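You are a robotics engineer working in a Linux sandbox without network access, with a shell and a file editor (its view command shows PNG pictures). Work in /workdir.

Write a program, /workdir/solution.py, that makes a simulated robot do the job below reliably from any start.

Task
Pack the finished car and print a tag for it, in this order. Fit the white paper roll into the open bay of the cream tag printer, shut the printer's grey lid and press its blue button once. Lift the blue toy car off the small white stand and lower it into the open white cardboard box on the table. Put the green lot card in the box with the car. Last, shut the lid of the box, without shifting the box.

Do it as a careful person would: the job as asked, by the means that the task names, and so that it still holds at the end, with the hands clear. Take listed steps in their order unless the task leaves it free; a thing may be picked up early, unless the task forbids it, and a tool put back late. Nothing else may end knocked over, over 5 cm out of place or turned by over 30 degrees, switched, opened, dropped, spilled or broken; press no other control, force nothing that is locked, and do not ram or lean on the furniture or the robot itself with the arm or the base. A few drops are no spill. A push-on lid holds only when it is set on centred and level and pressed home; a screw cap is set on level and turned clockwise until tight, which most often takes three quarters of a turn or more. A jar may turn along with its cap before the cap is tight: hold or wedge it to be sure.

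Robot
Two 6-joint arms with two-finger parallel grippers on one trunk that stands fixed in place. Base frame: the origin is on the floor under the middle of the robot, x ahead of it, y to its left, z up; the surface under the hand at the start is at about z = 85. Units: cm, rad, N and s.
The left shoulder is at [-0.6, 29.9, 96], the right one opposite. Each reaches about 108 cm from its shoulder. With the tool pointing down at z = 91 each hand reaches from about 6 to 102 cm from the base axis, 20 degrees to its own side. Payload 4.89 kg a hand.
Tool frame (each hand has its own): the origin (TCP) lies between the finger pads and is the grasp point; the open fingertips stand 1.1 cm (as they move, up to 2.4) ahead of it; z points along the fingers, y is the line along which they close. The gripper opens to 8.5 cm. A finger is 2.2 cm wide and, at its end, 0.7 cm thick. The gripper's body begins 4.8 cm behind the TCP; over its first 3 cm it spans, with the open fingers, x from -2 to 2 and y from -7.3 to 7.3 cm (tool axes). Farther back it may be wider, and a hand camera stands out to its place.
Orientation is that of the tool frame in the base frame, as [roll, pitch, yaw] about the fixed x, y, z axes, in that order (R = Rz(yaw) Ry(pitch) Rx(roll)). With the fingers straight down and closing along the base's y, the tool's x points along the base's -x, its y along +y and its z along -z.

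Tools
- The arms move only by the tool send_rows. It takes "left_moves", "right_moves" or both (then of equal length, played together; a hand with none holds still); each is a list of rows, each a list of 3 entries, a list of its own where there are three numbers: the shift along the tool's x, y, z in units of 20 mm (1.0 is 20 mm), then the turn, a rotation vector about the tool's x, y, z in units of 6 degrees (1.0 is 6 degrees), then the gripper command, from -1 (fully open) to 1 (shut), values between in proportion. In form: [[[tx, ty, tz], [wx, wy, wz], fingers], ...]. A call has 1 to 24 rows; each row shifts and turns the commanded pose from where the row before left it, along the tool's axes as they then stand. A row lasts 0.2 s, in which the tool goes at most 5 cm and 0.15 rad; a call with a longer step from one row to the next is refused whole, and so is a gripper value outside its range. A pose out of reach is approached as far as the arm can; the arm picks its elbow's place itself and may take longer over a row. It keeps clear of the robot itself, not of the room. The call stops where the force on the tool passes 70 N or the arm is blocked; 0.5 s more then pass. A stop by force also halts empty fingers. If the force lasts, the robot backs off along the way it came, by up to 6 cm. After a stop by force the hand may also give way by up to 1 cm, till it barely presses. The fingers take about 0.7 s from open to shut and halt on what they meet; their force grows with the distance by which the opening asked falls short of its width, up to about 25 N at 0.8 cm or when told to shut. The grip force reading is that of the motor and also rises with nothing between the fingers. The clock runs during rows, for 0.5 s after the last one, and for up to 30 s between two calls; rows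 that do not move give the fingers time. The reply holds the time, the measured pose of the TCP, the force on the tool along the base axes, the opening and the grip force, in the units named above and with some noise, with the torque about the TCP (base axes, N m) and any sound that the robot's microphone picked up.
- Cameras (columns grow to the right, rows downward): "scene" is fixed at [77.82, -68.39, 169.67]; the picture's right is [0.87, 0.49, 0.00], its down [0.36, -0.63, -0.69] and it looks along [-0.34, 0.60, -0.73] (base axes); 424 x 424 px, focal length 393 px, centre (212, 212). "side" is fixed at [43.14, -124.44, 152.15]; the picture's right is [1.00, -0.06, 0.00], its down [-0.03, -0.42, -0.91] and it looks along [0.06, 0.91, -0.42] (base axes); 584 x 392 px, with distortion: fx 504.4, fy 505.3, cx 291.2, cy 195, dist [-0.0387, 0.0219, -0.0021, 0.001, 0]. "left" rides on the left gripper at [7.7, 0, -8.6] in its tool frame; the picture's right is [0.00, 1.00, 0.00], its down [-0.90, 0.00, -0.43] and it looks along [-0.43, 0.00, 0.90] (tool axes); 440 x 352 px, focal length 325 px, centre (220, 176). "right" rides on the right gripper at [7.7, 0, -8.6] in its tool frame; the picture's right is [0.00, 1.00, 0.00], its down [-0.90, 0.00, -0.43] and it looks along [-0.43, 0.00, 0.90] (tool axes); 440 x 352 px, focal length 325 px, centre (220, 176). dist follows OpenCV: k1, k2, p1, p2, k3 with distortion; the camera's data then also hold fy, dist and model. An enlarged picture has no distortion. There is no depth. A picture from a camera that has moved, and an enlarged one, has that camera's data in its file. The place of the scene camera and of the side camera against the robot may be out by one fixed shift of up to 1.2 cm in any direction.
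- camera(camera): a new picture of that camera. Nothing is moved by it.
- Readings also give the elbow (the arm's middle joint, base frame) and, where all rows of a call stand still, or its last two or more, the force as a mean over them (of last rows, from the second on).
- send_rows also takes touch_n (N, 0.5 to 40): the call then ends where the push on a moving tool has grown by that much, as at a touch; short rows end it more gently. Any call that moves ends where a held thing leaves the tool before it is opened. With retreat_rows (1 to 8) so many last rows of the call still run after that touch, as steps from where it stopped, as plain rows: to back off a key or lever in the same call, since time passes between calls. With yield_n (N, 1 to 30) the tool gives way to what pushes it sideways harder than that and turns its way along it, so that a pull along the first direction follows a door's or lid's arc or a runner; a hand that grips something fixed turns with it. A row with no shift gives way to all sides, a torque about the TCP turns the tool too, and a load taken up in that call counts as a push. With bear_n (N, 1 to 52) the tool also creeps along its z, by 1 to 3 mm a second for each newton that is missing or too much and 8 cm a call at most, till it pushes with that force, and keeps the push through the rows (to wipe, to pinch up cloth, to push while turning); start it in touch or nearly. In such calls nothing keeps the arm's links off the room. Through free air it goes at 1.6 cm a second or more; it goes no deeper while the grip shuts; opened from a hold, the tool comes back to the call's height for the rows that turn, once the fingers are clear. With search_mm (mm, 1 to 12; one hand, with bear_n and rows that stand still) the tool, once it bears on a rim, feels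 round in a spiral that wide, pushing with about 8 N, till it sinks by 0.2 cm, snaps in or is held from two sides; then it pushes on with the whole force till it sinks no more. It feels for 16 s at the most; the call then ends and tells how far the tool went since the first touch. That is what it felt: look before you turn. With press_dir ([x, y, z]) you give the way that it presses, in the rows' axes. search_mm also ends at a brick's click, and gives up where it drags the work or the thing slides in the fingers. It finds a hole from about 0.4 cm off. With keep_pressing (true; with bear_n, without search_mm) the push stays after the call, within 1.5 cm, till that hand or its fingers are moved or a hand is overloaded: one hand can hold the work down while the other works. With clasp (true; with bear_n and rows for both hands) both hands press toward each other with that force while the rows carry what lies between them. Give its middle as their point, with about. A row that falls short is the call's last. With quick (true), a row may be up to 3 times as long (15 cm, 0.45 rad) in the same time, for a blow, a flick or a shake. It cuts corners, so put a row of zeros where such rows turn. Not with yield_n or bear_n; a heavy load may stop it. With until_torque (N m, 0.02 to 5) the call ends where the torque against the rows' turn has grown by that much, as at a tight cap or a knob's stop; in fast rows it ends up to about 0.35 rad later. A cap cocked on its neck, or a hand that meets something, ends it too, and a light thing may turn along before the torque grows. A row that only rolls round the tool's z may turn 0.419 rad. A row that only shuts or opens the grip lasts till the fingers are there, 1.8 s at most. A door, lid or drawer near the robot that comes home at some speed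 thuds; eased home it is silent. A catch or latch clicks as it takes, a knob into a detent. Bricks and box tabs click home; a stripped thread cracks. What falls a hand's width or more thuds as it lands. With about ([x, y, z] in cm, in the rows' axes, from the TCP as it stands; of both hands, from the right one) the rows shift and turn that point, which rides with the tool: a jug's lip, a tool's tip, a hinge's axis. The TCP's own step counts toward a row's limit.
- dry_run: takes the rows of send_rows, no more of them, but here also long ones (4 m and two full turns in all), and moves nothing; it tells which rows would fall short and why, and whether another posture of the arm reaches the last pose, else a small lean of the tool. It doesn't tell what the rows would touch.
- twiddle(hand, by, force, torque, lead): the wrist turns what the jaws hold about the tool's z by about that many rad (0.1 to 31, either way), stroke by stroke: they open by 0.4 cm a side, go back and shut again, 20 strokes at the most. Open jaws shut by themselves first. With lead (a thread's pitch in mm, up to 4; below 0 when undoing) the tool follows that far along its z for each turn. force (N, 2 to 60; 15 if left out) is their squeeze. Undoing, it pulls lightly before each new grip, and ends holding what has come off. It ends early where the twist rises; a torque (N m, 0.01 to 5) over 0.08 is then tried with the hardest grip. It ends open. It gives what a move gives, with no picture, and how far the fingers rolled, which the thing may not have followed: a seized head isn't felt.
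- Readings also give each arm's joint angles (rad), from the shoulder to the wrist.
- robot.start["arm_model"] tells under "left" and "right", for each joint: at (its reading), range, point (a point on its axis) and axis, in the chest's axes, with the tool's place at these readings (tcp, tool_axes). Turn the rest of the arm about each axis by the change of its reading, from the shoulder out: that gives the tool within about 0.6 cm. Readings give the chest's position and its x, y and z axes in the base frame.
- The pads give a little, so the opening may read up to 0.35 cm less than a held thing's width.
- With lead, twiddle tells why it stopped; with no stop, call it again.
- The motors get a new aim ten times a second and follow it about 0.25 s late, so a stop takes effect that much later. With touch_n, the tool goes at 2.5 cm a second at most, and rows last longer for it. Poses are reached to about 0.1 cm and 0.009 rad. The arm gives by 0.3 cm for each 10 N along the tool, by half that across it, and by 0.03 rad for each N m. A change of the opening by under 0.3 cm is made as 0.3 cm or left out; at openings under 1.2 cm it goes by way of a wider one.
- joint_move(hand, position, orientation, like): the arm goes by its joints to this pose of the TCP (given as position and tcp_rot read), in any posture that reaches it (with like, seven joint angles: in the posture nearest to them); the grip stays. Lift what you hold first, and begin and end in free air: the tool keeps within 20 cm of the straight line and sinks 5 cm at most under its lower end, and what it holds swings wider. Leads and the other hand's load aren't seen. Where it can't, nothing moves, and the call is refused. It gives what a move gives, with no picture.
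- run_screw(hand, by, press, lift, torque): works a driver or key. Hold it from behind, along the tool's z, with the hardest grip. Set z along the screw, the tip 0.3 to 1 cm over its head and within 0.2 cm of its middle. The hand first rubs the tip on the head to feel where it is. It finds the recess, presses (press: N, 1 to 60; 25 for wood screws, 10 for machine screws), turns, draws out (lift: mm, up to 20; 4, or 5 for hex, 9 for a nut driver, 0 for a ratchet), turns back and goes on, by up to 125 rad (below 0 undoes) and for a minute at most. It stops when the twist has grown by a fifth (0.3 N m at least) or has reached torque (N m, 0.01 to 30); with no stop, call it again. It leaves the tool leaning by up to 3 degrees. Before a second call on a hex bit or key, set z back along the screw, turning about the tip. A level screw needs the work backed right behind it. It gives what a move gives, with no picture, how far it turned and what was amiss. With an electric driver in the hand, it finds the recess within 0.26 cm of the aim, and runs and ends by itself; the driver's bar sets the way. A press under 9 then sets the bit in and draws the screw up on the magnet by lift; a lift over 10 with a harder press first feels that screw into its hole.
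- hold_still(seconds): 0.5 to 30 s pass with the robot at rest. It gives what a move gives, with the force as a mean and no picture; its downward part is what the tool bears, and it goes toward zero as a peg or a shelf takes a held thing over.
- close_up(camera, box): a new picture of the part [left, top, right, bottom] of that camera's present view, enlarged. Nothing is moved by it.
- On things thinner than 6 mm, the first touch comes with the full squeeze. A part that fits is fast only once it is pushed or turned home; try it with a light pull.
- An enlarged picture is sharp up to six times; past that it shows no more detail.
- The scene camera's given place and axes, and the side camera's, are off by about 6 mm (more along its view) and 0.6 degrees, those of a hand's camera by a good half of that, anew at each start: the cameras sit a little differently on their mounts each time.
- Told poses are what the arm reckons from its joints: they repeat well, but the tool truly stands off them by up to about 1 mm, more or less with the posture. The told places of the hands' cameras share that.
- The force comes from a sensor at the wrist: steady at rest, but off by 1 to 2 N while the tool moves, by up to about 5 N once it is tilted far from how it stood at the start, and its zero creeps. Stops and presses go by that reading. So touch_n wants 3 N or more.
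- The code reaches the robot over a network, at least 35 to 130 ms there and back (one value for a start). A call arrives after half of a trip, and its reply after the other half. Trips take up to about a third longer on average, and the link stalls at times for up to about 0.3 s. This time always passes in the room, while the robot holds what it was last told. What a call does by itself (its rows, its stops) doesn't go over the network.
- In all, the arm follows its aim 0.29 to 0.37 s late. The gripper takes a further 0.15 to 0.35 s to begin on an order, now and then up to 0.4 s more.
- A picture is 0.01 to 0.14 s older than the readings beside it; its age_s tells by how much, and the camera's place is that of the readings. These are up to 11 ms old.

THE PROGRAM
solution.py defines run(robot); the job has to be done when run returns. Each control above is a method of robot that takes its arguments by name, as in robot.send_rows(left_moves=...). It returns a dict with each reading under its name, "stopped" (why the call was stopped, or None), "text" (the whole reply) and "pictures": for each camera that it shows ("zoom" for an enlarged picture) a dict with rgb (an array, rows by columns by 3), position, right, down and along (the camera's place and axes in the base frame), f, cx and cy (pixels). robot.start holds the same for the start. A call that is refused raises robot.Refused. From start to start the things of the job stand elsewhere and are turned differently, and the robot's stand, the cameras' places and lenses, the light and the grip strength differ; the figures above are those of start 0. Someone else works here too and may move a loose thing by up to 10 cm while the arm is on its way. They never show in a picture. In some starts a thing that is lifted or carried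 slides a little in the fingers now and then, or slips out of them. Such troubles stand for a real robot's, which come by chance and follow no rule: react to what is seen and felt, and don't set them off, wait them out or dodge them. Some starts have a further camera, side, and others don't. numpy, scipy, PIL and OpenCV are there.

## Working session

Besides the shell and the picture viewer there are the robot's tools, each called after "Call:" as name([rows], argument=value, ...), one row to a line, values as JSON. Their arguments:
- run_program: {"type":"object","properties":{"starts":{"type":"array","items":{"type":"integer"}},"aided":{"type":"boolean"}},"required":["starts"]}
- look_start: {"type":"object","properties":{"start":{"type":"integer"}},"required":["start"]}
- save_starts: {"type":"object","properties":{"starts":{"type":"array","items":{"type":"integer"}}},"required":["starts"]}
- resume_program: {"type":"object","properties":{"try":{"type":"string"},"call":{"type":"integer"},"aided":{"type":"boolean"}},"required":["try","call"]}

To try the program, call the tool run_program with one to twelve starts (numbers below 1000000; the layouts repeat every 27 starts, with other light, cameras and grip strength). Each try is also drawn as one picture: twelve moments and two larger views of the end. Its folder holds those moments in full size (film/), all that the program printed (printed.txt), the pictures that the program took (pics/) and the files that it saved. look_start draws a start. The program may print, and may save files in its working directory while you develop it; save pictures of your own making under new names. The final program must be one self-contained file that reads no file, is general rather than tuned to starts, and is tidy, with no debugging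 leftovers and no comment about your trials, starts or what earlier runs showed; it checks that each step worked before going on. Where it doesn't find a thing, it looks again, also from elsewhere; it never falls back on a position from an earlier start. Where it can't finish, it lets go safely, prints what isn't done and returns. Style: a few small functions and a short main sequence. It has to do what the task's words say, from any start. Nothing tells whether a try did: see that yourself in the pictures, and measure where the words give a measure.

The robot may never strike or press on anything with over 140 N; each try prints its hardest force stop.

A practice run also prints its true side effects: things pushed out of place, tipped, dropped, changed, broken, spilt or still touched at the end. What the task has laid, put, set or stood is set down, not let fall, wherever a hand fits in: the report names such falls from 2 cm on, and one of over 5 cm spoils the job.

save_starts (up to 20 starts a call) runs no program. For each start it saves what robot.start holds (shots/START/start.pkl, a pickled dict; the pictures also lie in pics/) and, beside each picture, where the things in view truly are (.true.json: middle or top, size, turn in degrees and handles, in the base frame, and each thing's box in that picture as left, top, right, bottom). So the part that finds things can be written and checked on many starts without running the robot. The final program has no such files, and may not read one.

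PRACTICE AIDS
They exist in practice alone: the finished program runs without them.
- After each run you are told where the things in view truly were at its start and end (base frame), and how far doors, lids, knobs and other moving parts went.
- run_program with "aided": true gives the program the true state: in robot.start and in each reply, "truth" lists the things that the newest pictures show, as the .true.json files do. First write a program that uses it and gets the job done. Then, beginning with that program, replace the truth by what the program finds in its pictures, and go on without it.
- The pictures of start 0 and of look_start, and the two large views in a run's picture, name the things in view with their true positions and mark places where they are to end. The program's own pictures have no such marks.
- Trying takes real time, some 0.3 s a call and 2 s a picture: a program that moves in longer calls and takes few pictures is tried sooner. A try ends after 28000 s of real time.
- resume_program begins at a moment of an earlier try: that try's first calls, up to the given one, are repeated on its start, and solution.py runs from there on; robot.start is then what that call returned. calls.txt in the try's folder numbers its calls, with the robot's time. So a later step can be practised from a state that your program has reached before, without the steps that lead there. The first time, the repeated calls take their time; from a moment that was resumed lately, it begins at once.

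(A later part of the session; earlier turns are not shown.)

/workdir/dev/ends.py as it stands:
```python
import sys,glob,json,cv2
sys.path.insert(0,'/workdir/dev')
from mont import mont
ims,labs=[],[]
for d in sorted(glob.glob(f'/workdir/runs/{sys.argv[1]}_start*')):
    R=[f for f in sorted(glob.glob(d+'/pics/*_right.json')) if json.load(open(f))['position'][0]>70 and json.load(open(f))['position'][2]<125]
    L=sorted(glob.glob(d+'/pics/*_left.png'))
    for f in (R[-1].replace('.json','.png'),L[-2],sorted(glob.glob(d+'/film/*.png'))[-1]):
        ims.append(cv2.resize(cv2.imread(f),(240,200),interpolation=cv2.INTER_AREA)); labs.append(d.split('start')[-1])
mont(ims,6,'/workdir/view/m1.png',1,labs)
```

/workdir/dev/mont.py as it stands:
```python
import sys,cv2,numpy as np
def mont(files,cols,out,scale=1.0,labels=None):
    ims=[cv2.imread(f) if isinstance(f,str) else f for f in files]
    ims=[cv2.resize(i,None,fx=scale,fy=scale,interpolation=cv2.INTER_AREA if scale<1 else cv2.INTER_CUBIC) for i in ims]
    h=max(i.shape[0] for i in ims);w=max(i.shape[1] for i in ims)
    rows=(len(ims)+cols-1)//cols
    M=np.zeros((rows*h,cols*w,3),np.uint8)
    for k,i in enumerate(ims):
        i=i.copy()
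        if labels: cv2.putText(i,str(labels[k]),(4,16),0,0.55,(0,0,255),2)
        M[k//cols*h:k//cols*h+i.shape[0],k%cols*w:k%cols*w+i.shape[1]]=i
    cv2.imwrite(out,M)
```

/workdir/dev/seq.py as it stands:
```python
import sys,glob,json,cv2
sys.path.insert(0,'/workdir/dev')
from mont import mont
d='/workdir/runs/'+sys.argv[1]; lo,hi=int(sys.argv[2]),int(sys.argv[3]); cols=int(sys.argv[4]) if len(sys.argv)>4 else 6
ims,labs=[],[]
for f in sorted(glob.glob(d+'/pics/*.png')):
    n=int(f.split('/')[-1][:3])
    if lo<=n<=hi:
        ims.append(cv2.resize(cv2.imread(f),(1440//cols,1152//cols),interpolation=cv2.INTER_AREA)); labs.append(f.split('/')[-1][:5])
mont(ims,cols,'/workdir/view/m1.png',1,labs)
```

View /workdir/view/m2.png

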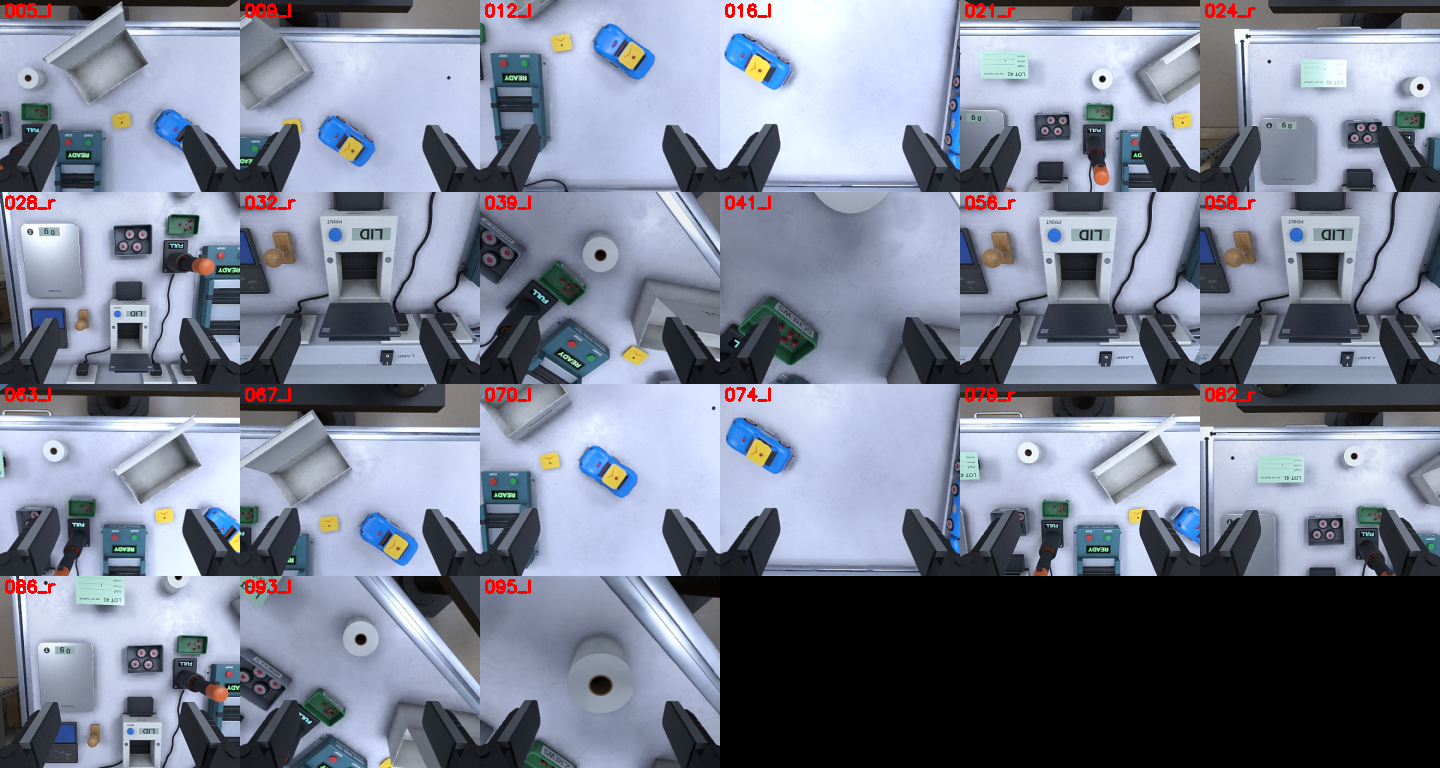

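View /workdir/view/m1.png

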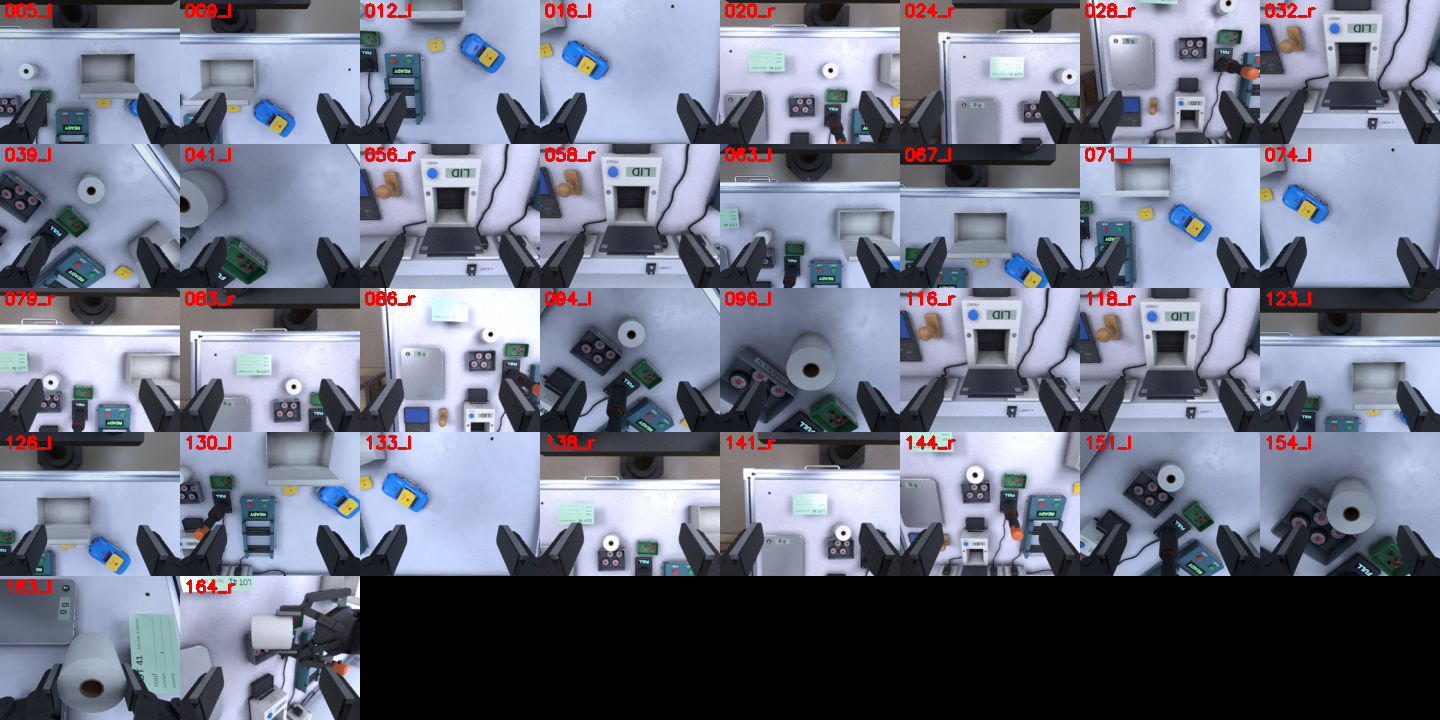

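Call:
run_program(starts=[1044,1045,1046,1047,1048,1049,1050,1051,1052])

```text
start 1044: the program ran to its end; ended at 398 s after 189 calls; force stops 0; side effects: none; picture: runs/061_start1044/film.png
truly, at the start (base frame, cm): tag roll middle [38.7, -23.2, 88.0], turned -170.0 degrees; printer lid middle [94.1, -25.5, 98.4], turned to 80.0 degrees (shut 0.0, open 105.0); print button middle [82.5, -28.9, 93.5], slid to -0.0 (shut 0.0, open 0.3); toy car middle [63.7, 34.2, 91.5], turned -35.0 degrees; toy box middle [43.5, 4.1, 89.3], turned 106.0 degrees; lot card middle [44.0, -37.0, 91.7], turned -90.0 degrees; box lid middle [37.2, 2.3, 99.8], turned to 100.0 degrees (shut 0.0, open 150.0); tape measure middle [44.0, -37.0, 88.3], turned -90.0 degrees; cordless screwdriver middle [68.5, -11.5, 97.5], turned -90.0 degrees; spare wheel middle [60.7, -25.3, 86.0], turned -47.0 degrees; parts tray middle [62.5, -24.5, 86.8], turned -88.0 degrees; spare wheel middle [60.8, -21.5, 86.0], turned -82.0 degrees; spare wheel middle [64.1, -27.2, 86.0], turned -71.0 degrees
truly, at the end (base frame, cm): tag roll middle [89.4, -25.3, 89.2], turned 179.0 degrees; printer lid middle [90.1, -25.5, 93.9], turned to -0.0 degrees (shut 0.0, open 105.0); print button middle [82.5, -28.9, 93.5], slid to -0.0 (shut 0.0, open 0.3); toy car middle [44.3, 3.8, 88.9], turned -164.0 degrees; toy box middle [43.7, 4.1, 89.3], turned 106.0 degrees; lot card middle [40.2, 2.8, 88.9], turned 106.0 degrees; box lid middle [44.2, 4.3, 93.6], turned to -0.0 degrees (shut 0.0, open 150.0); tape measure middle [44.0, -37.0, 88.3], turned -90.0 degrees; bench scale tare button middle [59.9, -54.0, 86.9], slid to -0.0 (shut 0.0, open 0.2); bench scale middle [68.5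, -48.5, 85.9], turned -90.0 degrees
truly, parts that move: printer lid turns from 0 (shut) to 105 (open) degrees: 80 at the start, -0 to 80 on the way, -0 at the end; print button slides from 0 (shut) to 3 (open) mm: -0 at the start, -0 to 2.5 on the way, -0 at the end; box lid turns from 0 (shut) to 150 (open) degrees: 100 at the start, -0 to 100.9 on the way, -0 at the end; front right wheel turns from 0 (shut) to 360 (open) degrees: 0 at the start, -0.1 to 0.3 on the way, 0.3 at the end; rear right wheel turns from 0 (shut) to 360 (open) degrees: 0 at the start, -30.9 to 0 on the way, -30.5 at the end; direction switch slides from -5 (shut) to 5 (open) mm: -5 at the start, -5 to -5 on the way, -5 at the end; bench scale tare button slides from 0 (shut) to 2 (open) mm: -0 at the start, -0 to -0 on the way, -0 at the end; lamp switch turns from -12 (shut) to 12 (open) degrees: -12 at the start, -12 to -12 on the way, -12 at the end
All done.

start 1045: the program ran to its end; ended at 364 s after 184 calls; force stops 0; side effects: none; picture: runs/061_start1045/film.png
truly, at the start (base frame, cm): tag roll middle [33.5, -13.9, 88.0], turned 159.0 degrees; printer lid middle [89.1, -25.5, 98.4], turned to 80.0 degrees (shut 0.0, open 105.0); print button middle [77.5, -28.9, 93.5], slid to -0.0 (shut 0.0, open 0.3); toy car middle [58.7, 34.2, 91.5], turned -35.0 degrees; toy box middle [39.7, 9.0, 89.3], turned 46.0 degrees; lot card middle [38.9, -37.0, 91.7], turned -90.0 degrees; box lid middle [34.9, 13.6, 99.8], turned to 100.0 degrees (shut 0.0, open 150.0); direction switch middle [61.5, -11.5, 103.9], slid to -0.5 (shut -0.5, open 0.5); cordless screwdriver middle [63.5, -11.5, 97.5], turned -90.0 degrees; start button middle [61.9, 6.5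, 88.7], slid to -0.0 (shut 0.0, open 0.3); bonnet screw middle [56.8, 31.5, 92.3], turned -35.0 degrees; car roof middle [56.0, 16.4, 85.3], turned -80.0 degrees; stop button middle [61.9, 0.5, 88.7], slid to -0.0 (shut 0.0, open 0.3); front left wheel middle [58.9, 28.1, 89.7], turned to 0.0 degrees (shut 0.0, open 360.0); front right wheel middle [52.9, 32.3, 89.7], turned to 0.0 degrees (shut 0.0, open 360.0); car roof middle [59.7, 35.6, 94.1], turned -35.0 degrees
truly, at the end (base frame, cm): tag roll middle [84.1, -25.6, 89.2], turned 180.0 degrees; printer lid middle [85.1, -25.5, 93.9], turned to -0.0 degrees (shut 0.0, open 105.0); print button middle [77.5, -28.9, 93.5], slid to -0.0 (shut 0.0, open 0.3); toy car middle [39.9, 8.3, 88.9], turned 137.0 degrees; toy box middle [39.8, 8.9, 89.3], turned 46.0 degrees; lot card middle [37.2, 11.6, 88.9], turned 47.0 degrees; box lid middle [40.2, 8.5, 93.6], turned to -0.0 degrees (shut 0.0, open 150.0); tape measure middle [39.0, -37.0, 88.3], turned -90.0 degrees; bench scale tare button middle [54.9, -54.0, 86.9], slid to -0.0 (shut 0.0, open 0.2); bench scale middle [63.5, -48.5, 85.9], turned -90.0 degrees
truly, parts that move: printer lid turns from 0 (shut) to 105 (open) degrees: 80 at the start, -0 to 80 on the way, -0 at the end; print button slides from 0 (shut) to 3 (open) mm: -0 at the start, -0 to 2.5 on the way, -0 at the end; box lid turns from 0 (shut) to 150 (open) degrees: 100 at the start, -0 to 100.7 on the way, -0 at the end; direction switch slides from -5 (shut) to 5 (open) mm: -5 at the start, -5 to -5 on the way, -5 at the end; start button slides from 0 (shut) to 3 (open) mm: -0 at the start, -0 to -0 on the way, -0 at the end; stop button slides from 0 (shut) to 3 (open) mm: -0 at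 the start, -0 to -0 on the way, -0 at the end; front left wheel turns from 0 (shut) to 360 (open) degrees: 0 at the start, 0 to 0.3 on the way, 0.3 at the end; front right wheel turns from 0 (shut) to 360 (open) degrees: 0 at the start, 0 to 13.2 on the way, 13.2 at the end
All done.

start 1046: the program ran to its end; ended at 380 s after 189 calls; force stops 0; side effects: none; picture: runs/061_start1046/film.png
truly, at the start (base frame, cm): tag roll middle [47.7, -19.6, 88.0], turned 33.0 degrees; printer lid middle [89.1, -20.5, 98.4], turned to 80.0 degrees (shut 0.0, open 105.0); print button middle [77.5, -23.9, 93.5], slid to -0.0 (shut 0.0, open 0.3); toy car middle [58.7, 39.2, 91.5], turned -35.0 degrees; toy box middle [41.3, 14.9, 89.3], turned 87.0 degrees; lot card middle [39.0, -32.0, 91.7], turned -90.0 degrees; box lid middle [34.8, 15.2, 99.8], turned to 99.2 degrees (shut 0.0, open 150.0); direction switch middle [61.6, -6.5, 103.9], slid to -0.5 (shut -0.5, open 0.5); cordless screwdriver middle [63.5, -6.5, 97.5], turned -90.0 degrees; tape measure middle [39.0, -32.0, 88.3], turned -90.0 degrees; spare wheel middle [55.7, -20.3, 86.0], turned -47.0 degrees; spare wheel middle [59.1, -22.2, 86.0], turned -71.0 degrees; parts tray middle [57.5, -19.5, 86.8], turned -88.0 degrees; spare wheel middle [55.8, -16.5, 86.0], turned -82.0 degrees; spare wheel middle [59.3, -18.1, 86.0], turned -58.0 degrees; bonnet screw middle [56.8, 36.5, 92.3], turned -35.0 degrees
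truly, at the end (base frame, cm): tag roll middle [84.2, -20.6, 89.2], turned 0.0 degrees; printer lid middle [85.1, -20.5, 93.9], turned to -0.0 degrees (shut 0.0, open 105.0); print button middle [77.5, -23.9, 93.5], slid to -0.0 (shut 0.0, open 0.3); toy car middle [42.2, 14.8, 88.9], turned 179.0 degrees; toy box middle [41.6, 14.8, 89.3], turned 88.0 degrees; lot card middle [37.9, 15.2, 88.9], turned 89.0 degrees; box lid middle [42.1, 14.8, 93.6], turned to -0.0 degrees (shut 0.0, open 150.0); bench scale tare button middle [54.9, -49.0, 86.9], slid to -0.0 (shut 0.0, open 0.2); tape measure middle [39.0, -32.0, 88.3], turned -90.0 degrees; bench scale middle [63.5, -43.5, 85.9], turned -90.0 degrees
truly, parts that move: printer lid turns from 0 (shut) to 105 (open) degrees: 80 at the start, -0 to 80 on the way, -0 at the end; print button slides from 0 (shut) to 3 (open) mm: -0 at the start, -0 to 2.4 on the way, -0 at the end; box lid turns from 0 (shut) to 150 (open) degrees: 99.2 at the start, -0 to 99.6 on the way, -0 at the end; direction switch slides from -5 (shut) to 5 (open) mm: -5 at the start, -5 to -5 on the way, -5 at the end; rear right wheel turns from 0 (shut) to 360 (open) degrees: 0 at the start, -6.6 to 0 on the way, -6.6 at the end; front right wheel turns from 0 (shut) to 360 (open) degrees: 0 at the start, -1.4 to 0 on the way, -1.4 at the end; bench scale tare button slides from 0 (shut) to 2 (open) mm: -0 at the start, -0 to -0 on the way, -0 at the end; lamp switch turns from -12 (shut) to 12 (open) degrees: -12 at the start, -12 to -12 on the way, -12 at the end
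All done.

start 1047: the program ran to its end; ended at 404 s after 199 calls; force stops 0; side effects: none; picture: runs/061_start1047/film.png
truly, at the start (base frame, cm): tag roll middle [44.6, -15.9, 88.0], turned -38.0 degrees; printer lid middle [89.1, -30.5, 98.4], turned to 80.0 degrees (shut 0.0, open 105.0); print button middle [77.5, -33.9, 93.5], slid to -0.0 (shut 0.0, open 0.3); toy car middle [58.7, 29.2, 91.5], turned -35.0 degrees; toy box middle [39.5, 12.5, 89.3], turned 115.0 degrees; lot card middle [39.0, -42.0, 91.7], turned -90.0 degrees; box lid middle [33.5, 9.7, 99.8], turned to 100.0 degrees (shut 0.0, open 150.0); direction switch middle [61.6, -16.5, 103.9], slid to -0.5 (shut -0.5, open 0.5); cordless screwdriver middle [63.5, -16.5, 97.5], turned -90.0 degrees; bonnet screw middle [56.8, 26.5, 92.3], turned -35.0 degrees; spare wheel middle [55.8, -26.5, 86.0], turned -82.0 degrees; spare wheel middle [55.7, -30.3, 86.0], turned -47.0 degrees; parts tray middle [57.5, -29.5, 86.8], turned -88.0 degrees; spare wheel middle [59.3, -28.1, 86.0], turned -58.0 degrees; spare wheel middle [59.1, -32.2, 86.0], turned -71.0 degrees; car roof middle [59.7, 30.6, 94.1], turned -35.0 degrees
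truly, at the end (base frame, cm): tag roll middle [84.5, -30.4, 89.2], turned -1.0 degrees; printer lid middle [85.1, -30.5, 93.9], turned to -0.0 degrees (shut 0.0, open 105.0); print button middle [77.5, -33.9, 93.5], slid to -0.0 (shut 0.0, open 0.3); toy car middle [40.0, 12.9, 88.9], turned -155.0 degrees; toy box middle [39.6, 12.6, 89.3], turned 115.0 degrees; lot card middle [36.3, 10.9, 89.0], turned 115.0 degrees; box lid middle [40.2, 12.8, 93.6], turned to -0.0 degrees (shut 0.0, open 150.0); tape measure middle [39.0, -42.0, 88.3], turned -90.0 degrees; bench scale tare button middle [54.9, -59.0, 86.9], slid to -0.0 (shut 0.0, open 0.2); bench scale middle [63.5, -53.5, 85.9], turned -90.0 degrees; spare wheel middle [55.7, -30.3, 86.0], turned -47.0 degrees; spare wheel middle [59.1, -32.2, 86.0], turned -71.0 degrees; car roof middle [43.2, 86.1, 93.3], turned -90.0 degrees; rear left wheel middle [47.2, 82.4, 89.4], turned to 0.1 degrees (shut 0.0, open 360.0)
truly, parts that move: printer lid turns from 0 (shut) to 105 (open) degrees: 80 at the start, -0 to 80 on the way, -0 at the end; print button slides from 0 (shut) to 3 (open) mm: -0 at the start, -0 to 2.3 on the way, -0 at the end; box lid turns from 0 (shut) to 150 (open) degrees: 100 at the start, -0 to 100.5 on the way, -0 at the end; direction switch slides from -5 (shut) to 5 (open) mm: -5 at the start, -5 to -5 on the way, -5 at the end; rear right wheel turns from 0 (shut) to 360 (open) degrees: 0 at the start, -4.2 to 0.1 on the way, -4.2 at the end; front right wheel turns from 0 (shut) to 360 (open) degrees: 0 at the start, 0 to 1 on the way, 1 at the end; rear left wheel turns from 0 (shut) to 360 (open) degrees: 0 at the start, 0 to 0.2 on the way, 0.1 at the end; bench scale tare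 button slides from 0 (shut) to 2 (open) mm: -0 at the start, -0 to -0 on the way, -0 at the end
All done.

start 1048: the program ran to its end; ended at 415 s after 213 calls; force stops 0; side effects: none; picture: runs/061_start1048/film.png
truly, at the start (base frame, cm): tag roll middle [35.9, -18.5, 88.0], turned 50.0 degrees; printer lid middle [89.1, -30.5, 98.4], turned to 80.0 degrees (shut 0.0, open 105.0); print button middle [77.5, -33.9, 93.5], slid to -0.0 (shut 0.0, open 0.3); toy car middle [58.7, 29.2, 91.5], turned -35.0 degrees; toy box middle [38.1, 2.2, 89.3], turned 10.0 degrees; lot card middle [39.0, -42.0, 91.7], turned -90.0 degrees; box lid middle [36.9, 8.7, 99.8], turned to 100.0 degrees (shut 0.0, open 150.0); direction switch middle [61.6, -16.5, 103.9], slid to -0.5 (shut -0.5, open 0.5); tape measure middle [39.0, -42.0, 88.3], turned -90.0 degrees; cordless screwdriver middle [63.5, -16.5, 97.5], turned -90.0 degrees; spare wheel middle [55.7, -30.3, 86.0], turned -47.0 degrees; parts tray middle [57.5, -29.5, 86.8], turned -88.0 degrees; spare wheel middle [55.8, -26.5, 86.0], turned -82.0 degrees; spare wheel middle [59.1, -32.2, 86.0], turned -71.0 degrees; spare wheel middle [59.3, -28.1, 86.0], turned -58.0 degrees
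truly, at the end (base frame, cm): tag roll middle [84.0, -30.5, 89.3], turned 0.0 degrees; printer lid middle [85.1, -30.5, 93.9], turned to -0.0 degrees (shut 0.0, open 105.0); print button middle [77.5, -33.9, 93.5], slid to -0.0 (shut 0.0, open 0.3); toy car middle [38.0, 1.3, 88.9], turned -81.0 degrees; toy box middle [38.2, 2.0, 89.3], turned 10.0 degrees; lot card middle [37.6, 5.5, 89.0], turned 9.0 degrees; box lid middle [38.3, 1.4, 93.6], turned to -0.0 degrees (shut 0.0, open 150.0); tape measure middle [39.0, -42.0, 88.3], turned -90.0 degrees; bench scale tare button middle [54.9, -59.0, 86.9], slid to -0.0 (shut 0.0, open 0.2); bench scale middle [63.5, -53.5, 85.9], turned -90.0 degrees; spare wheel middle [55.7, -30.3, 86.0], turned -47.0 degrees; direction switch middle [61.6, -16.5, 103.9], slid to -0.5 (shut -0.5, open 0.5); spare wheel middle [59.1, -32.2, 86.0], turned -71.0 degrees; car roof middle [43.2, 86.1, 93.3], turned -90.0 degrees; rear left wheel middle [47.2, 82.4, 89.4], turned to 0.1 degrees (shut 0.0, open 360.0)
truly, parts that move: printer lid turns from 0 (shut) to 105 (open) degrees: 80 at the start, -0 to 80 on the way, -0 at the end; print button slides from 0 (shut) to 3 (open) mm: -0 at the start, -0 to 2.3 on the way, -0 at the end; box lid turns from 0 (shut) to 150 (open) degrees: 100 at the start, -0 to 100.6 on the way, -0 at the end; direction switch slides from -5 (shut) to 5 (open) mm: -5 at the start, -5 to -5 on the way, -5 at the end; front right wheel turns from 0 (shut) to 360 (open) degrees: 0 at the start, -0.3 to 0 on the way, -0.2 at the end; front left wheel turns from 0 (shut) to 360 (open) degrees: 0 at the start, 0 to 17.7 on the way, 17.6 at the end; rear right wheel turns from 0 (shut) to 360 (open)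 degrees: 0 at the start, 0 to 0 on the way, 0 at the end; rear left wheel turns from 0 (shut) to 360 (open) degrees: 0 at the start, -1 to 0.1 on the way, 0.1 at the end
All done.

start 1049: the program ran to its end; ended at 380 s after 188 calls; force stops 0; side effects: none; picture: runs/061_start1049/film.png
truly, at the start (base frame, cm): tag roll middle [37.8, -28.0, 88.0], turned -61.0 degrees; printer roll bay top [84.4, -25.5, 86.4], turned -90.0 degrees; printer lid middle [89.1, -25.5, 98.4], turned to 80.0 degrees (shut 0.0, open 105.0); print button middle [77.5, -28.9, 93.5], slid to -0.0 (shut 0.0, open 0.3); toy car middle [58.7, 34.2, 91.5], turned -35.0 degrees; toy box middle [41.7, 10.5, 89.3], turned -95.0 degrees; lot card middle [38.9, -37.0, 91.7], turned -90.0 degrees; box lid middle [48.3, 9.9, 99.8], turned to 100.0 degrees (shut 0.0, open 150.0); direction switch middle [61.5, -11.5, 103.9], slid to -0.5 (shut -0.5, open 0.5); cordless screwdriver middle [63.5, -11.5, 97.5], turned -90.0 degrees; spare wheel middle [55.7, -25.3, 86.0], turned -47.0 degrees; parts tray middle [57.5, -24.5, 86.8], turned -88.0 degrees; tape measure middle [39.0, -37.0, 88.3], turned -90.0 degrees; spare wheel middle [59.1, -27.2, 86.0], turned -71.0 degrees; spare wheel middle [55.8, -21.5, 86.0], turned -82.0 degrees; spare wheel middle [59.3, -23.1, 86.0], turned -58.0 degrees
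truly, at the end (base frame, cm): tag roll middle [84.0, -25.5, 89.3], turned 180.0 degrees; printer lid middle [85.1, -25.5, 93.9], turned to -0.0 degrees (shut 0.0, open 105.0); print button middle [77.5, -28.9, 93.5], slid to -0.0 (shut 0.0, open 0.3); toy car middle [41.0, 11.2, 88.9], turned 175.0 degrees; toy box middle [41.4, 10.5, 89.3], turned -95.0 degrees; lot card middle [45.1, 10.1, 88.9], turned 85.0 degrees; box lid middle [40.8, 10.6, 93.6], turned to -0.0 degrees (shut 0.0, open 150.0); tape measure middle [39.0, -37.0, 88.3], turned -90.0 degrees; bench scale tare button middle [54.9, -54.0, 86.9], slid to -0.0 (shut 0.0, open 0.2); bench scale middle [63.5, -48.5, 85.9], turned -90.0 degrees
truly, parts that move: printer lid turns from 0 (shut) to 105 (open) degrees: 80 at the start, -0 to 80 on the way, -0 at the end; print button slides from 0 (shut) to 3 (open) mm: -0 at the start, -0 to 2.4 on the way, -0 at the end; box lid turns from 0 (shut) to 150 (open) degrees: 100 at the start, -0 to 100.5 on the way, -0 at the end; direction switch slides from -5 (shut) to 5 (open) mm: -5 at the start, -5 to -5 on the way, -5 at the end; rear right wheel turns from 0 (shut) to 360 (open) degrees: 0 at the start, 0 to 0 on the way, 0 at the end; front right wheel turns from 0 (shut) to 360 (open) degrees: 0 at the start, 0 to 0.3 on the way, 0.3 at the end; rear left wheel turns from 0 (shut) to 360 (open) degrees: 0 at the start, -0.3 to 0.3 on the way, 0.3 at the end; front left wheel turns from 0 (shut) to 360 (open) degrees: 0 at the start, 0 to 1.1 on the way, 1.1 at the end
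All done.

start 1050: the program ran to its end; ended at 372 s after 186 calls; force stops 0; side effects: none; picture: runs/061_start1050/film.png
truly, at the start (base frame, cm): tag roll middle [39.4, -13.5, 88.0], turned 17.0 degrees; printer lid middle [89.1, -30.5, 98.4], turned to 80.0 degrees (shut 0.0, open 105.0); print button middle [77.5, -33.9, 93.5], slid to -0.0 (shut 0.0, open 0.3); toy car middle [58.7, 29.2, 91.5], turned -35.0 degrees; toy box middle [35.5, 2.8, 89.3], turned 71.0 degrees; lot card middle [38.9, -42.0, 91.7], turned -90.0 degrees; box lid middle [29.3, 5.0, 99.8], turned to 100.0 degrees (shut 0.0, open 150.0); direction switch middle [61.5, -16.5, 103.9], slid to -0.5 (shut -0.5, open 0.5); cordless screwdriver middle [63.5, -16.5, 97.5], turned -90.0 degrees; tape measure middle [39.0, -42.0, 88.3], turned -90.0 degrees; spare wheel middle [55.7, -30.3, 86.0], turned -47.0 degrees; spare wheel middle [59.1, -32.2, 86.0], turned -71.0 degrees; parts tray middle [57.5, -29.5, 86.8], turned -88.0 degrees; spare wheel middle [55.8, -26.5, 86.0], turned -82.0 degrees; spare wheel middle [59.3, -28.1, 86.0], turned -58.0 degrees; bench scale middle [63.5, -53.5, 85.9], turned -90.0 degrees
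truly, at the end (base frame, cm): tag roll middle [84.2, -30.6, 89.2], turned 0.0 degrees; printer lid middle [85.1, -30.5, 93.9], turned to -0.0 degrees (shut 0.0, open 105.0); print button middle [77.5, -33.9, 93.5], slid to -0.0 (shut 0.0, open 0.3); toy car middle [35.9, 2.8, 88.9], turned 161.0 degrees; toy box middle [35.7, 2.7, 89.3], turned 70.0 degrees; lot card middle [31.9, 4.1, 89.0], turned 71.0 degrees; box lid middle [36.2, 2.5, 93.6], turned to -0.0 degrees (shut 0.0, open 150.0); tape measure middle [39.0, -42.0, 88.3], turned -90.0 degrees; bench scale tare button middle [54.9, -59.0, 86.9], slid to -0.0 (shut 0.0, open 0.2); bench scale middle [63.5, -53.5, 85.9], turned -90.0 degrees; spare wheel middle [55.7, -30.3, 86.0], turned -47.0 degrees; car roof middle [43.2, 86.1, 93.3], turned -90.0 degrees; spare wheel middle [59.1, -32.2, 86.0], turned -71.0 degrees; rear left wheel middle [47.2, 82.4, 89.4], turned to 0.1 degrees (shut 0.0, open 360.0)
truly, parts that move: printer lid turns from 0 (shut) to 105 (open) degrees: 80 at the start, -0 to 80 on the way, -0 at the end; print button slides from 0 (shut) to 3 (open) mm: -0 at the start, -0 to 2.3 on the way, -0 at the end; box lid turns from 0 (shut) to 150 (open) degrees: 100 at the start, -0 to 100.6 on the way, -0 at the end; direction switch slides from -5 (shut) to 5 (open) mm: -5 at the start, -5 to -5 on the way, -5 at the end; rear right wheel turns from 0 (shut) to 360 (open) degrees: 0 at the start, -3.8 to 0 on the way, -3.8 at the end; front right wheel turns from 0 (shut) to 360 (open) degrees: 0 at the start, -3 to 0 on the way, -2.8 at the end; rear left wheel turns from 0 (shut) to 360 (open) degrees: 0 at the start, -0.1 to 0.2 on the way, 0.1 at the end; rear left wheel turns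 from 0 (shut) to 360 (open) degrees: 0 at the start, 0 to 0 on the way, 0 at the end
All done.

start 1051: the program ran to its end; ended at 383 s after 190 calls; force stops 0; side effects: none; picture: runs/061_start1051/film.png
truly, at the start (base frame, cm): tag roll middle [42.5, -9.9, 88.0], turned -11.0 degrees; printer lid middle [89.1, -20.5, 98.4], turned to 80.0 degrees (shut 0.0, open 105.0); print button middle [77.5, -23.9, 93.5], slid to -0.0 (shut 0.0, open 0.3); toy car middle [58.7, 39.2, 91.5], turned -35.0 degrees; toy box middle [42.0, 28.8, 89.3], turned -80.0 degrees; lot card middle [39.0, -32.0, 91.7], turned -90.0 degrees; box lid middle [48.5, 30.0, 99.8], turned to 100.0 degrees (shut 0.0, open 150.0); direction switch middle [61.6, -6.5, 103.9], slid to -0.5 (shut -0.5, open 0.5); cordless screwdriver middle [63.5, -6.5, 97.5], turned -90.0 degrees; bonnet screw middle [56.8, 36.5, 92.3], turned -35.0 degrees; car roof middle [59.7, 40.6, 94.1], turned -35.0 degrees; roof screw middle [60.1, 41.2, 94.2], turned -35.0 degrees; front right wheel middle [52.9, 37.3, 89.7], turned to 0.0 degrees (shut 0.0, open 360.0); car roof middle [56.0, 21.5, 85.3], turned -80.0 degrees; start button middle [61.9, 11.5, 88.7], slid to -0.0 (shut 0.0, open 0.3); tape measure middle [39.0, -32.0, 88.3], turned -90.0 degrees
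truly, at the end (base frame, cm): tag roll middle [84.7, -20.9, 89.3], turned 0.0 degrees; printer lid middle [85.1, -20.5, 93.9], turned to -0.0 degrees (shut 0.0, open 105.0); toy car middle [41.1, 29.4, 88.9], turned 11.0 degrees; toy box middle [41.7, 28.8, 89.3], turned -79.0 degrees; lot card middle [45.5, 29.2, 88.9], turned 101.0 degrees; box lid middle [41.2, 28.7, 93.6], turned to -0.0 degrees (shut 0.0, open 150.0); car roof middle [40.8, 31.1, 91.5], turned 11.0 degrees; bench scale tare button middle [54.9, -49.0, 86.9], slid to -0.0 (shut 0.0, open 0.2); tape measure middle [39.0, -32.0, 88.3], turned -90.0 degrees; rear right wheel middle [36.5, 33.6, 87.1], turned to -6.8 degrees (shut 0.0, open 360.0); bench scale middle [63.5, -43.5, 85.9], turned -90.0 degrees
truly, parts that move: printer lid turns from 0 (shut) to 105 (open) degrees: 80 at the start, -0 to 80 on the way, -0 at the end; print button slides from 0 (shut) to 3 (open) mm: -0 at the start, -0 to 2.4 on the way, -0 at the end; box lid turns from 0 (shut) to 150 (open) degrees: 100 at the start, -0 to 101 on the way, -0 at the end; direction switch slides from -5 (shut) to 5 (open) mm: -5 at the start, -5 to -5 on the way, -5 at the end; front right wheel turns from 0 (shut) to 360 (open) degrees: 0 at the start, 0 to 0.3 on the way, 0.2 at the end; start button slides from 0 (shut) to 3 (open) mm: -0 at the start, -0 to -0 on the way, -0 at the end; rear right wheel turns from 0 (shut) to 360 (open) degrees: 0 at the start, -6.8 to 0 on the way, -6.8 at the end; bench scale tare button slides from 0 (shut) to 2 (open) mm: -0 at the start, -0 to -0 on the way, -0 at the end
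All done.

start 1052: the program ran to its end; ended at 391 s after 189 calls; force stops 0; side effects: none; picture: runs/061_start1052/film.png
truly, at the start (base frame, cm): tag roll middle [35.3, -22.8, 88.0], turned -6.0 degrees; printer lid middle [89.1, -25.5, 98.4], turned to 80.0 degrees (shut 0.0, open 105.0); print button middle [77.5, -28.9, 93.5], slid to -0.0 (shut 0.0, open 0.3); toy car middle [58.7, 34.2, 91.5], turned -35.0 degrees; toy box middle [35.9, -3.3, 89.3], turned 111.0 degrees; lot card middle [38.9, -37.0, 91.7], turned -90.0 degrees; box lid middle [29.7, -5.7, 99.8], turned to 100.0 degrees (shut 0.0, open 150.0); direction switch middle [61.5, -11.5, 103.9], slid to -0.5 (shut -0.5, open 0.5); cordless screwdriver middle [63.5, -11.5, 97.5], turned -90.0 degrees; tape measure middle [39.0, -37.0, 88.3], turned -90.0 degrees; spare wheel middle [55.7, -25.3, 86.0], turned -47.0 degrees; parts tray middle [57.5, -24.5, 86.8], turned -88.0 degrees; spare wheel middle [55.8, -21.5, 86.0], turned -82.0 degrees; spare wheel middle [59.1, -27.2, 86.0], turned -71.0 degrees; spare wheel middle [59.3, -23.1, 86.0], turned -58.0 degrees; spare screw middle [53.0, -10.6, 85.8], turned -130.0 degrees
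truly, at the end (base frame, cm): tag roll middle [84.1, -25.6, 89.2], turned 0.0 degrees; printer lid middle [85.1, -25.5, 93.9], turned to -0.0 degrees (shut 0.0, open 105.0); print button middle [77.5, -28.9, 93.5], slid to -0.0 (shut 0.0, open 0.3); toy car middle [36.6, -3.2, 88.9], turned -159.0 degrees; toy box middle [36.1, -3.2, 89.3], turned 111.0 degrees; lot card middle [32.5, -4.4, 88.9], turned 111.0 degrees; box lid middle [36.6, -3.0, 93.6], turned to -0.0 degrees (shut 0.0, open 150.0); tape measure middle [39.0, -37.0, 88.3], turned -90.0 degrees; bench scale tare button middle [54.9, -54.0, 86.9], slid to -0.0 (shut 0.0, open 0.2); bench scale middle [63.5, -48.5, 85.9], turned -90.0 degrees
truly, parts that move: printer lid turns from 0 (shut) to 105 (open) degrees: 80 at the start, -0 to 80 on the way, -0 at the end; print button slides from 0 (shut) to 3 (open) mm: -0 at the start, -0 to 2.4 on the way, -0 at the end; box lid turns from 0 (shut) to 150 (open) degrees: 100 at the start, -0 to 100.7 on the way, -0 at the end; direction switch slides from -5 (shut) to 5 (open) mm: -5 at the start, -5 to -5 on the way, -5 at the end; rear right wheel turns from 0 (shut) to 360 (open) degrees: 0 at the start, -0.2 to 0.8 on the way, 0.8 at the end; front right wheel turns from 0 (shut) to 360 (open) degrees: 0 at the start, 0 to 4.9 on the way, 4.9 at the end; rear left wheel turns from 0 (shut) to 360 (open) degrees: 0 at the start, 0 to 0.1 on the way, 0.1 at the end; front left wheel turns from 0 (shut) to 360 (open) degrees: 0 at the start, 0 to 0.1 on the way, 0.1 at the end
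All done.
```

```bash
cd /workdir && md5sum solution.py old/final059.py && python3 dev/ends.py 061 && cp view/m1.png view/m2.png && python3 dev/seq.py 059_start1028 30 82 4 && cat runs/059_start1028/printed.txt
```

```text
1c3c0b104bb17de7b40397d26c38a76d  solution.py
1c3c0b104bb17de7b40397d26c38a76d  old/final059.py
Trouble: the roll slipped out of the fingers
All done.
```

View /workdir/view/m2.png

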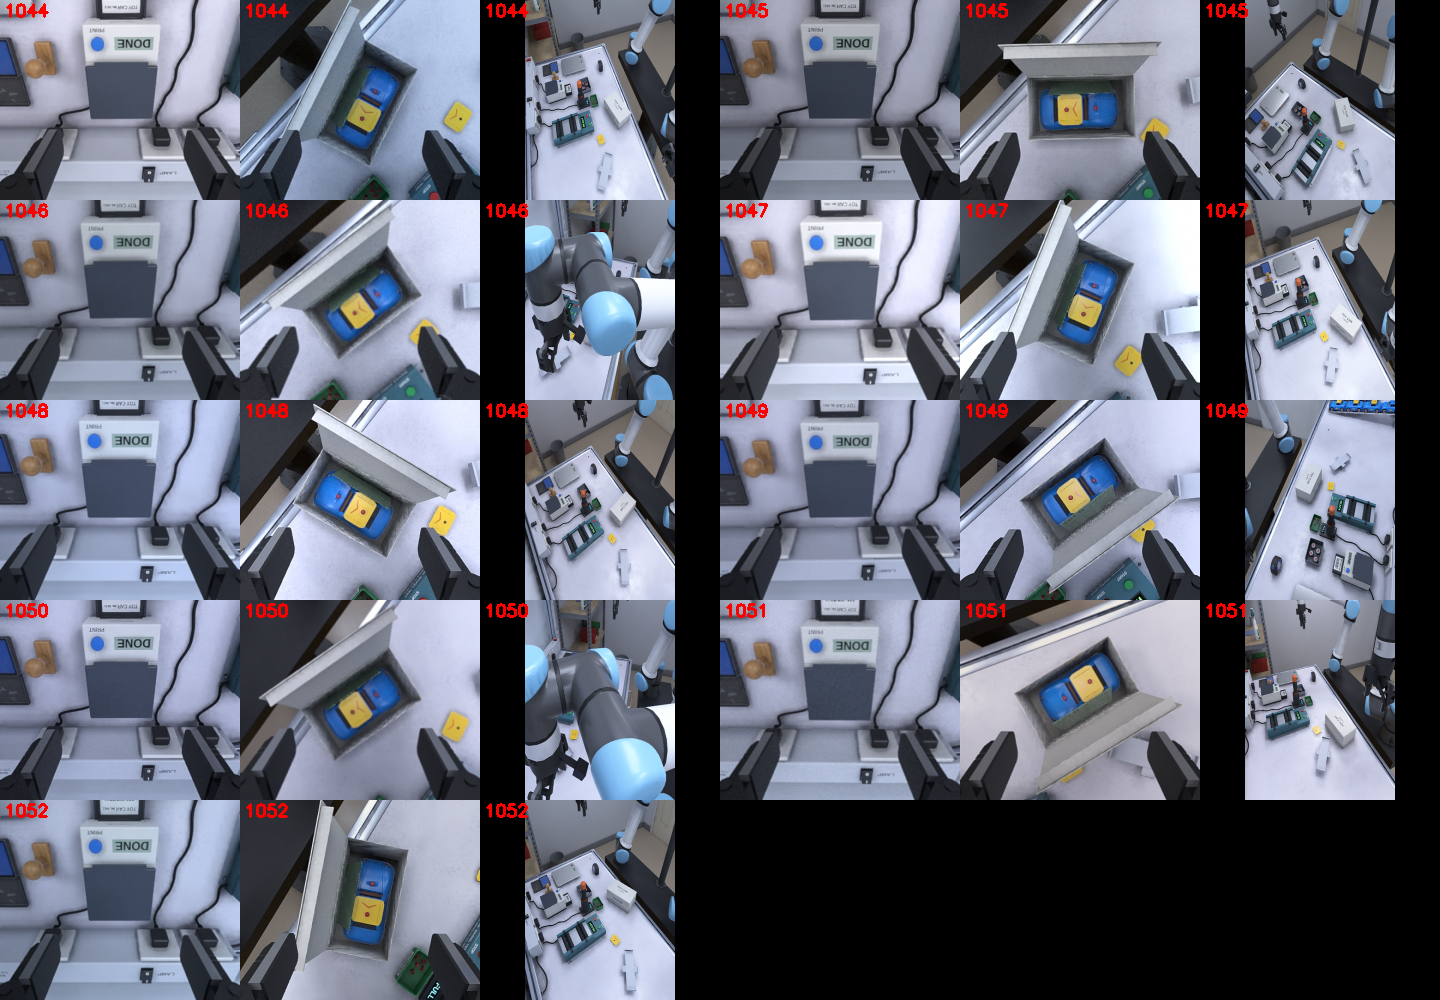

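View /workdir/view/m1.png

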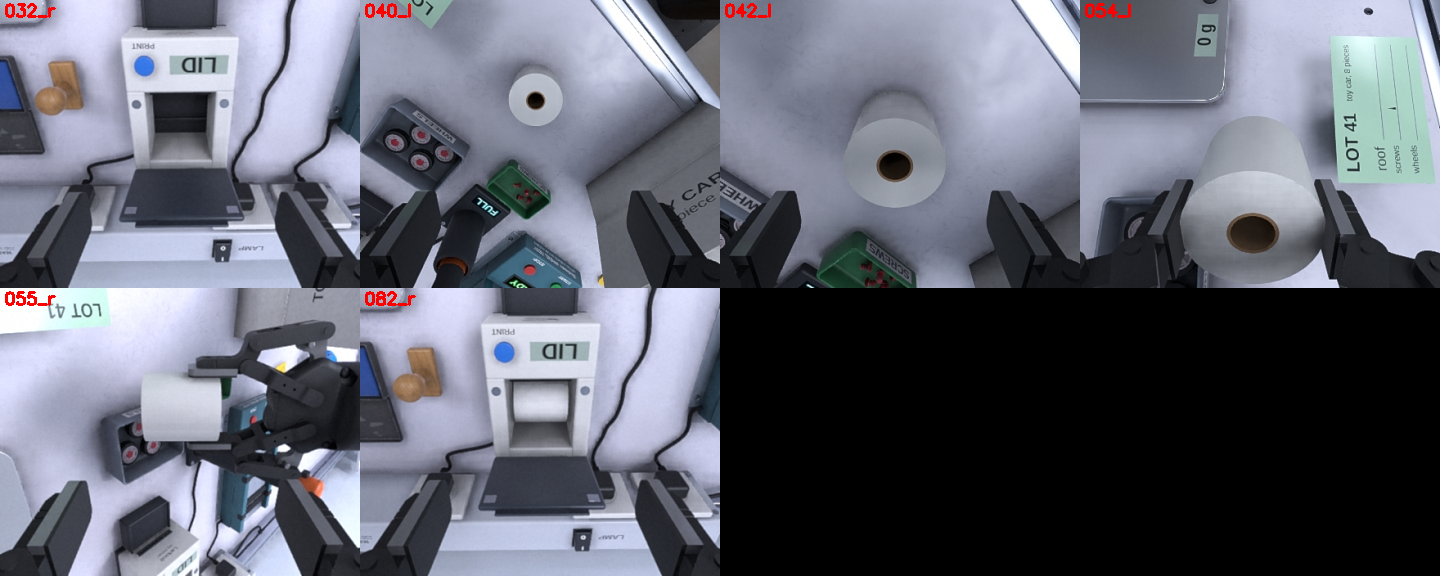

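```bash
cd /workdir && grep -l "card slipped\|card has fallen" runs/*/printed.txt | while read f; do echo "$f: $(grep -c 'Trouble' $f) $(tail -1 $f | cut -c1-80)"; done | tail -40; echo; for r in 048 049 050 051 052 053; do for d in runs/${r}_start*; do [ -f $d/printed.txt ] && grep -q Trouble $d/printed.txt && echo "$d: $(grep Trouble $d/printed.txt | cut -c10-70 | tr '\n' ';')"; done; done
```

```text
runs/025_start22/printed.txt: 9 378 Not done: put the card in the box; shut the box
runs/040_start20/printed.txt: 10 615 Not done: put the card in the box; shut the box
runs/044_start68/printed.txt: 8 855 Not done: put the card in the box; shut the box

runs/050_start1004: the left hand has no way to get there;the left hand didn't get through: out of reach;
runs/050_start1014: the left hand didn't get through: out of reach;
runs/050_start1016: the roll slipped out of the fingers;the roll slipped out of the fingers;
runs/051_start1025: the car slipped out of the fingers;the car is nowhere in sight;the car is nowhere in sight;the car is nowhere in sight;
runs/052_start1014: e: the left hand didn't get through: out of reach;
```

```bash
cd /workdir && for d in 025_start22 040_start20 044_start68; do echo == $d; grep -n "Trouble\|Not done" runs/$d/printed.txt | cut -c1-150; done; ls runs | sed 's/_start.*//' | uniq -c | tr '\n' ' '; echo; ls runs | grep -v "_start[0-9]*$" | head -40; ls -d runs/*start20* runs/*start22* runs/*start68*
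```

```text
== 025_start22
1:30 Trouble: the roll slipped out of the fingers
2:69 Trouble: the roll slipped out of the fingers
3:106 Trouble: the roll slipped out of the fingers
4:258 Trouble: the card slipped out of the fingers
5:296 Trouble: the right hand has no way to get there
6:315 Trouble: the right hand has no way to get there
7:334 Trouble: the right hand has no way to get there
8:353 Trouble: the right hand has no way to get there
9:372 Trouble: the right hand has no way to get there
10:378 Not done: put the card in the box; shut the box
== 040_start20
1:32 Trouble: the roll is no longer in sight
2:93 Trouble: INJECTED drop rollR after 16 at [ 63. -25. 102.]
3:292 Trouble: INJECTED drop cardR after 5 at [ 43. -32.  99.]
4:387 Trouble: the card slipped out of the fingers
5:451 Trouble: the right hand didn't get through: stopped in row 14 (right hand): the force on the tool changed by a
6:482 Trouble: the right hand didn't get through: stopped in row 17 (right hand): the force on the tool changed by a
7:513 Trouble: the right hand didn't get through: stopped in row 16 (right hand): the force on the tool changed by a
8:544 Trouble: the right hand didn't get through: stopped in row 17 (right hand): the force on the tool changed by a
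9:575 Trouble: the right hand didn't get through: stopped in row 17 (right hand): the force on the tool changed by a
10:606 Trouble: the right hand didn't get through: stopped in row 17 (right hand): the force on the tool changed by a
11:615 Not done: put the card in the box; shut the box
== 044_start68
1:142 Trouble: the card slipped out of the fingers
2:243 Trouble: the card is nowhere in sight
3:344 Trouble: the card is nowhere in sight
4:445 Trouble: the card is nowhere in sight
5:546 Trouble: the card is nowhere in sight
6:647 Trouble: the card is nowhere in sight
7:748 Trouble: the card is nowhere in sight
8:849 Trouble: the card is nowhere in sight
9:855 Not done: put the card in the box; shut the box
      1 003       1 004       1 005       1 006       1 007       1 008       1 009      12 010       1 011       1 012       1 013       6 014       8 015       3 016       6 017       6 018       4 019       4 020       1 021       6 022       3 023       3 024       8 025       1 026       1 027       1 028       1 029       1 030       1 031       1 032       8 033      10 034       8 035       6 036       1 037       1 038       1 039       7 040       2 041      12 042       6 043      12 044       6 045      12 046      12 047       1 048       1 049      12 050       3 051       2 052       1 053       1 054       1 055       3 056       3 057       2 058       9 059       9 060       9 061 
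runs/010_start20
runs/025_start22
runs/026_start22
runs/027_start22
runs/028_start22
runs/029_start22
runs/030_start22
runs/031_start22
runs/032_start22
runs/033_start20
runs/036_start22
runs/037_start22
runs/038_start22
runs/039_start22
runs/040_start20
runs/044_start68
runs/045_start68
```

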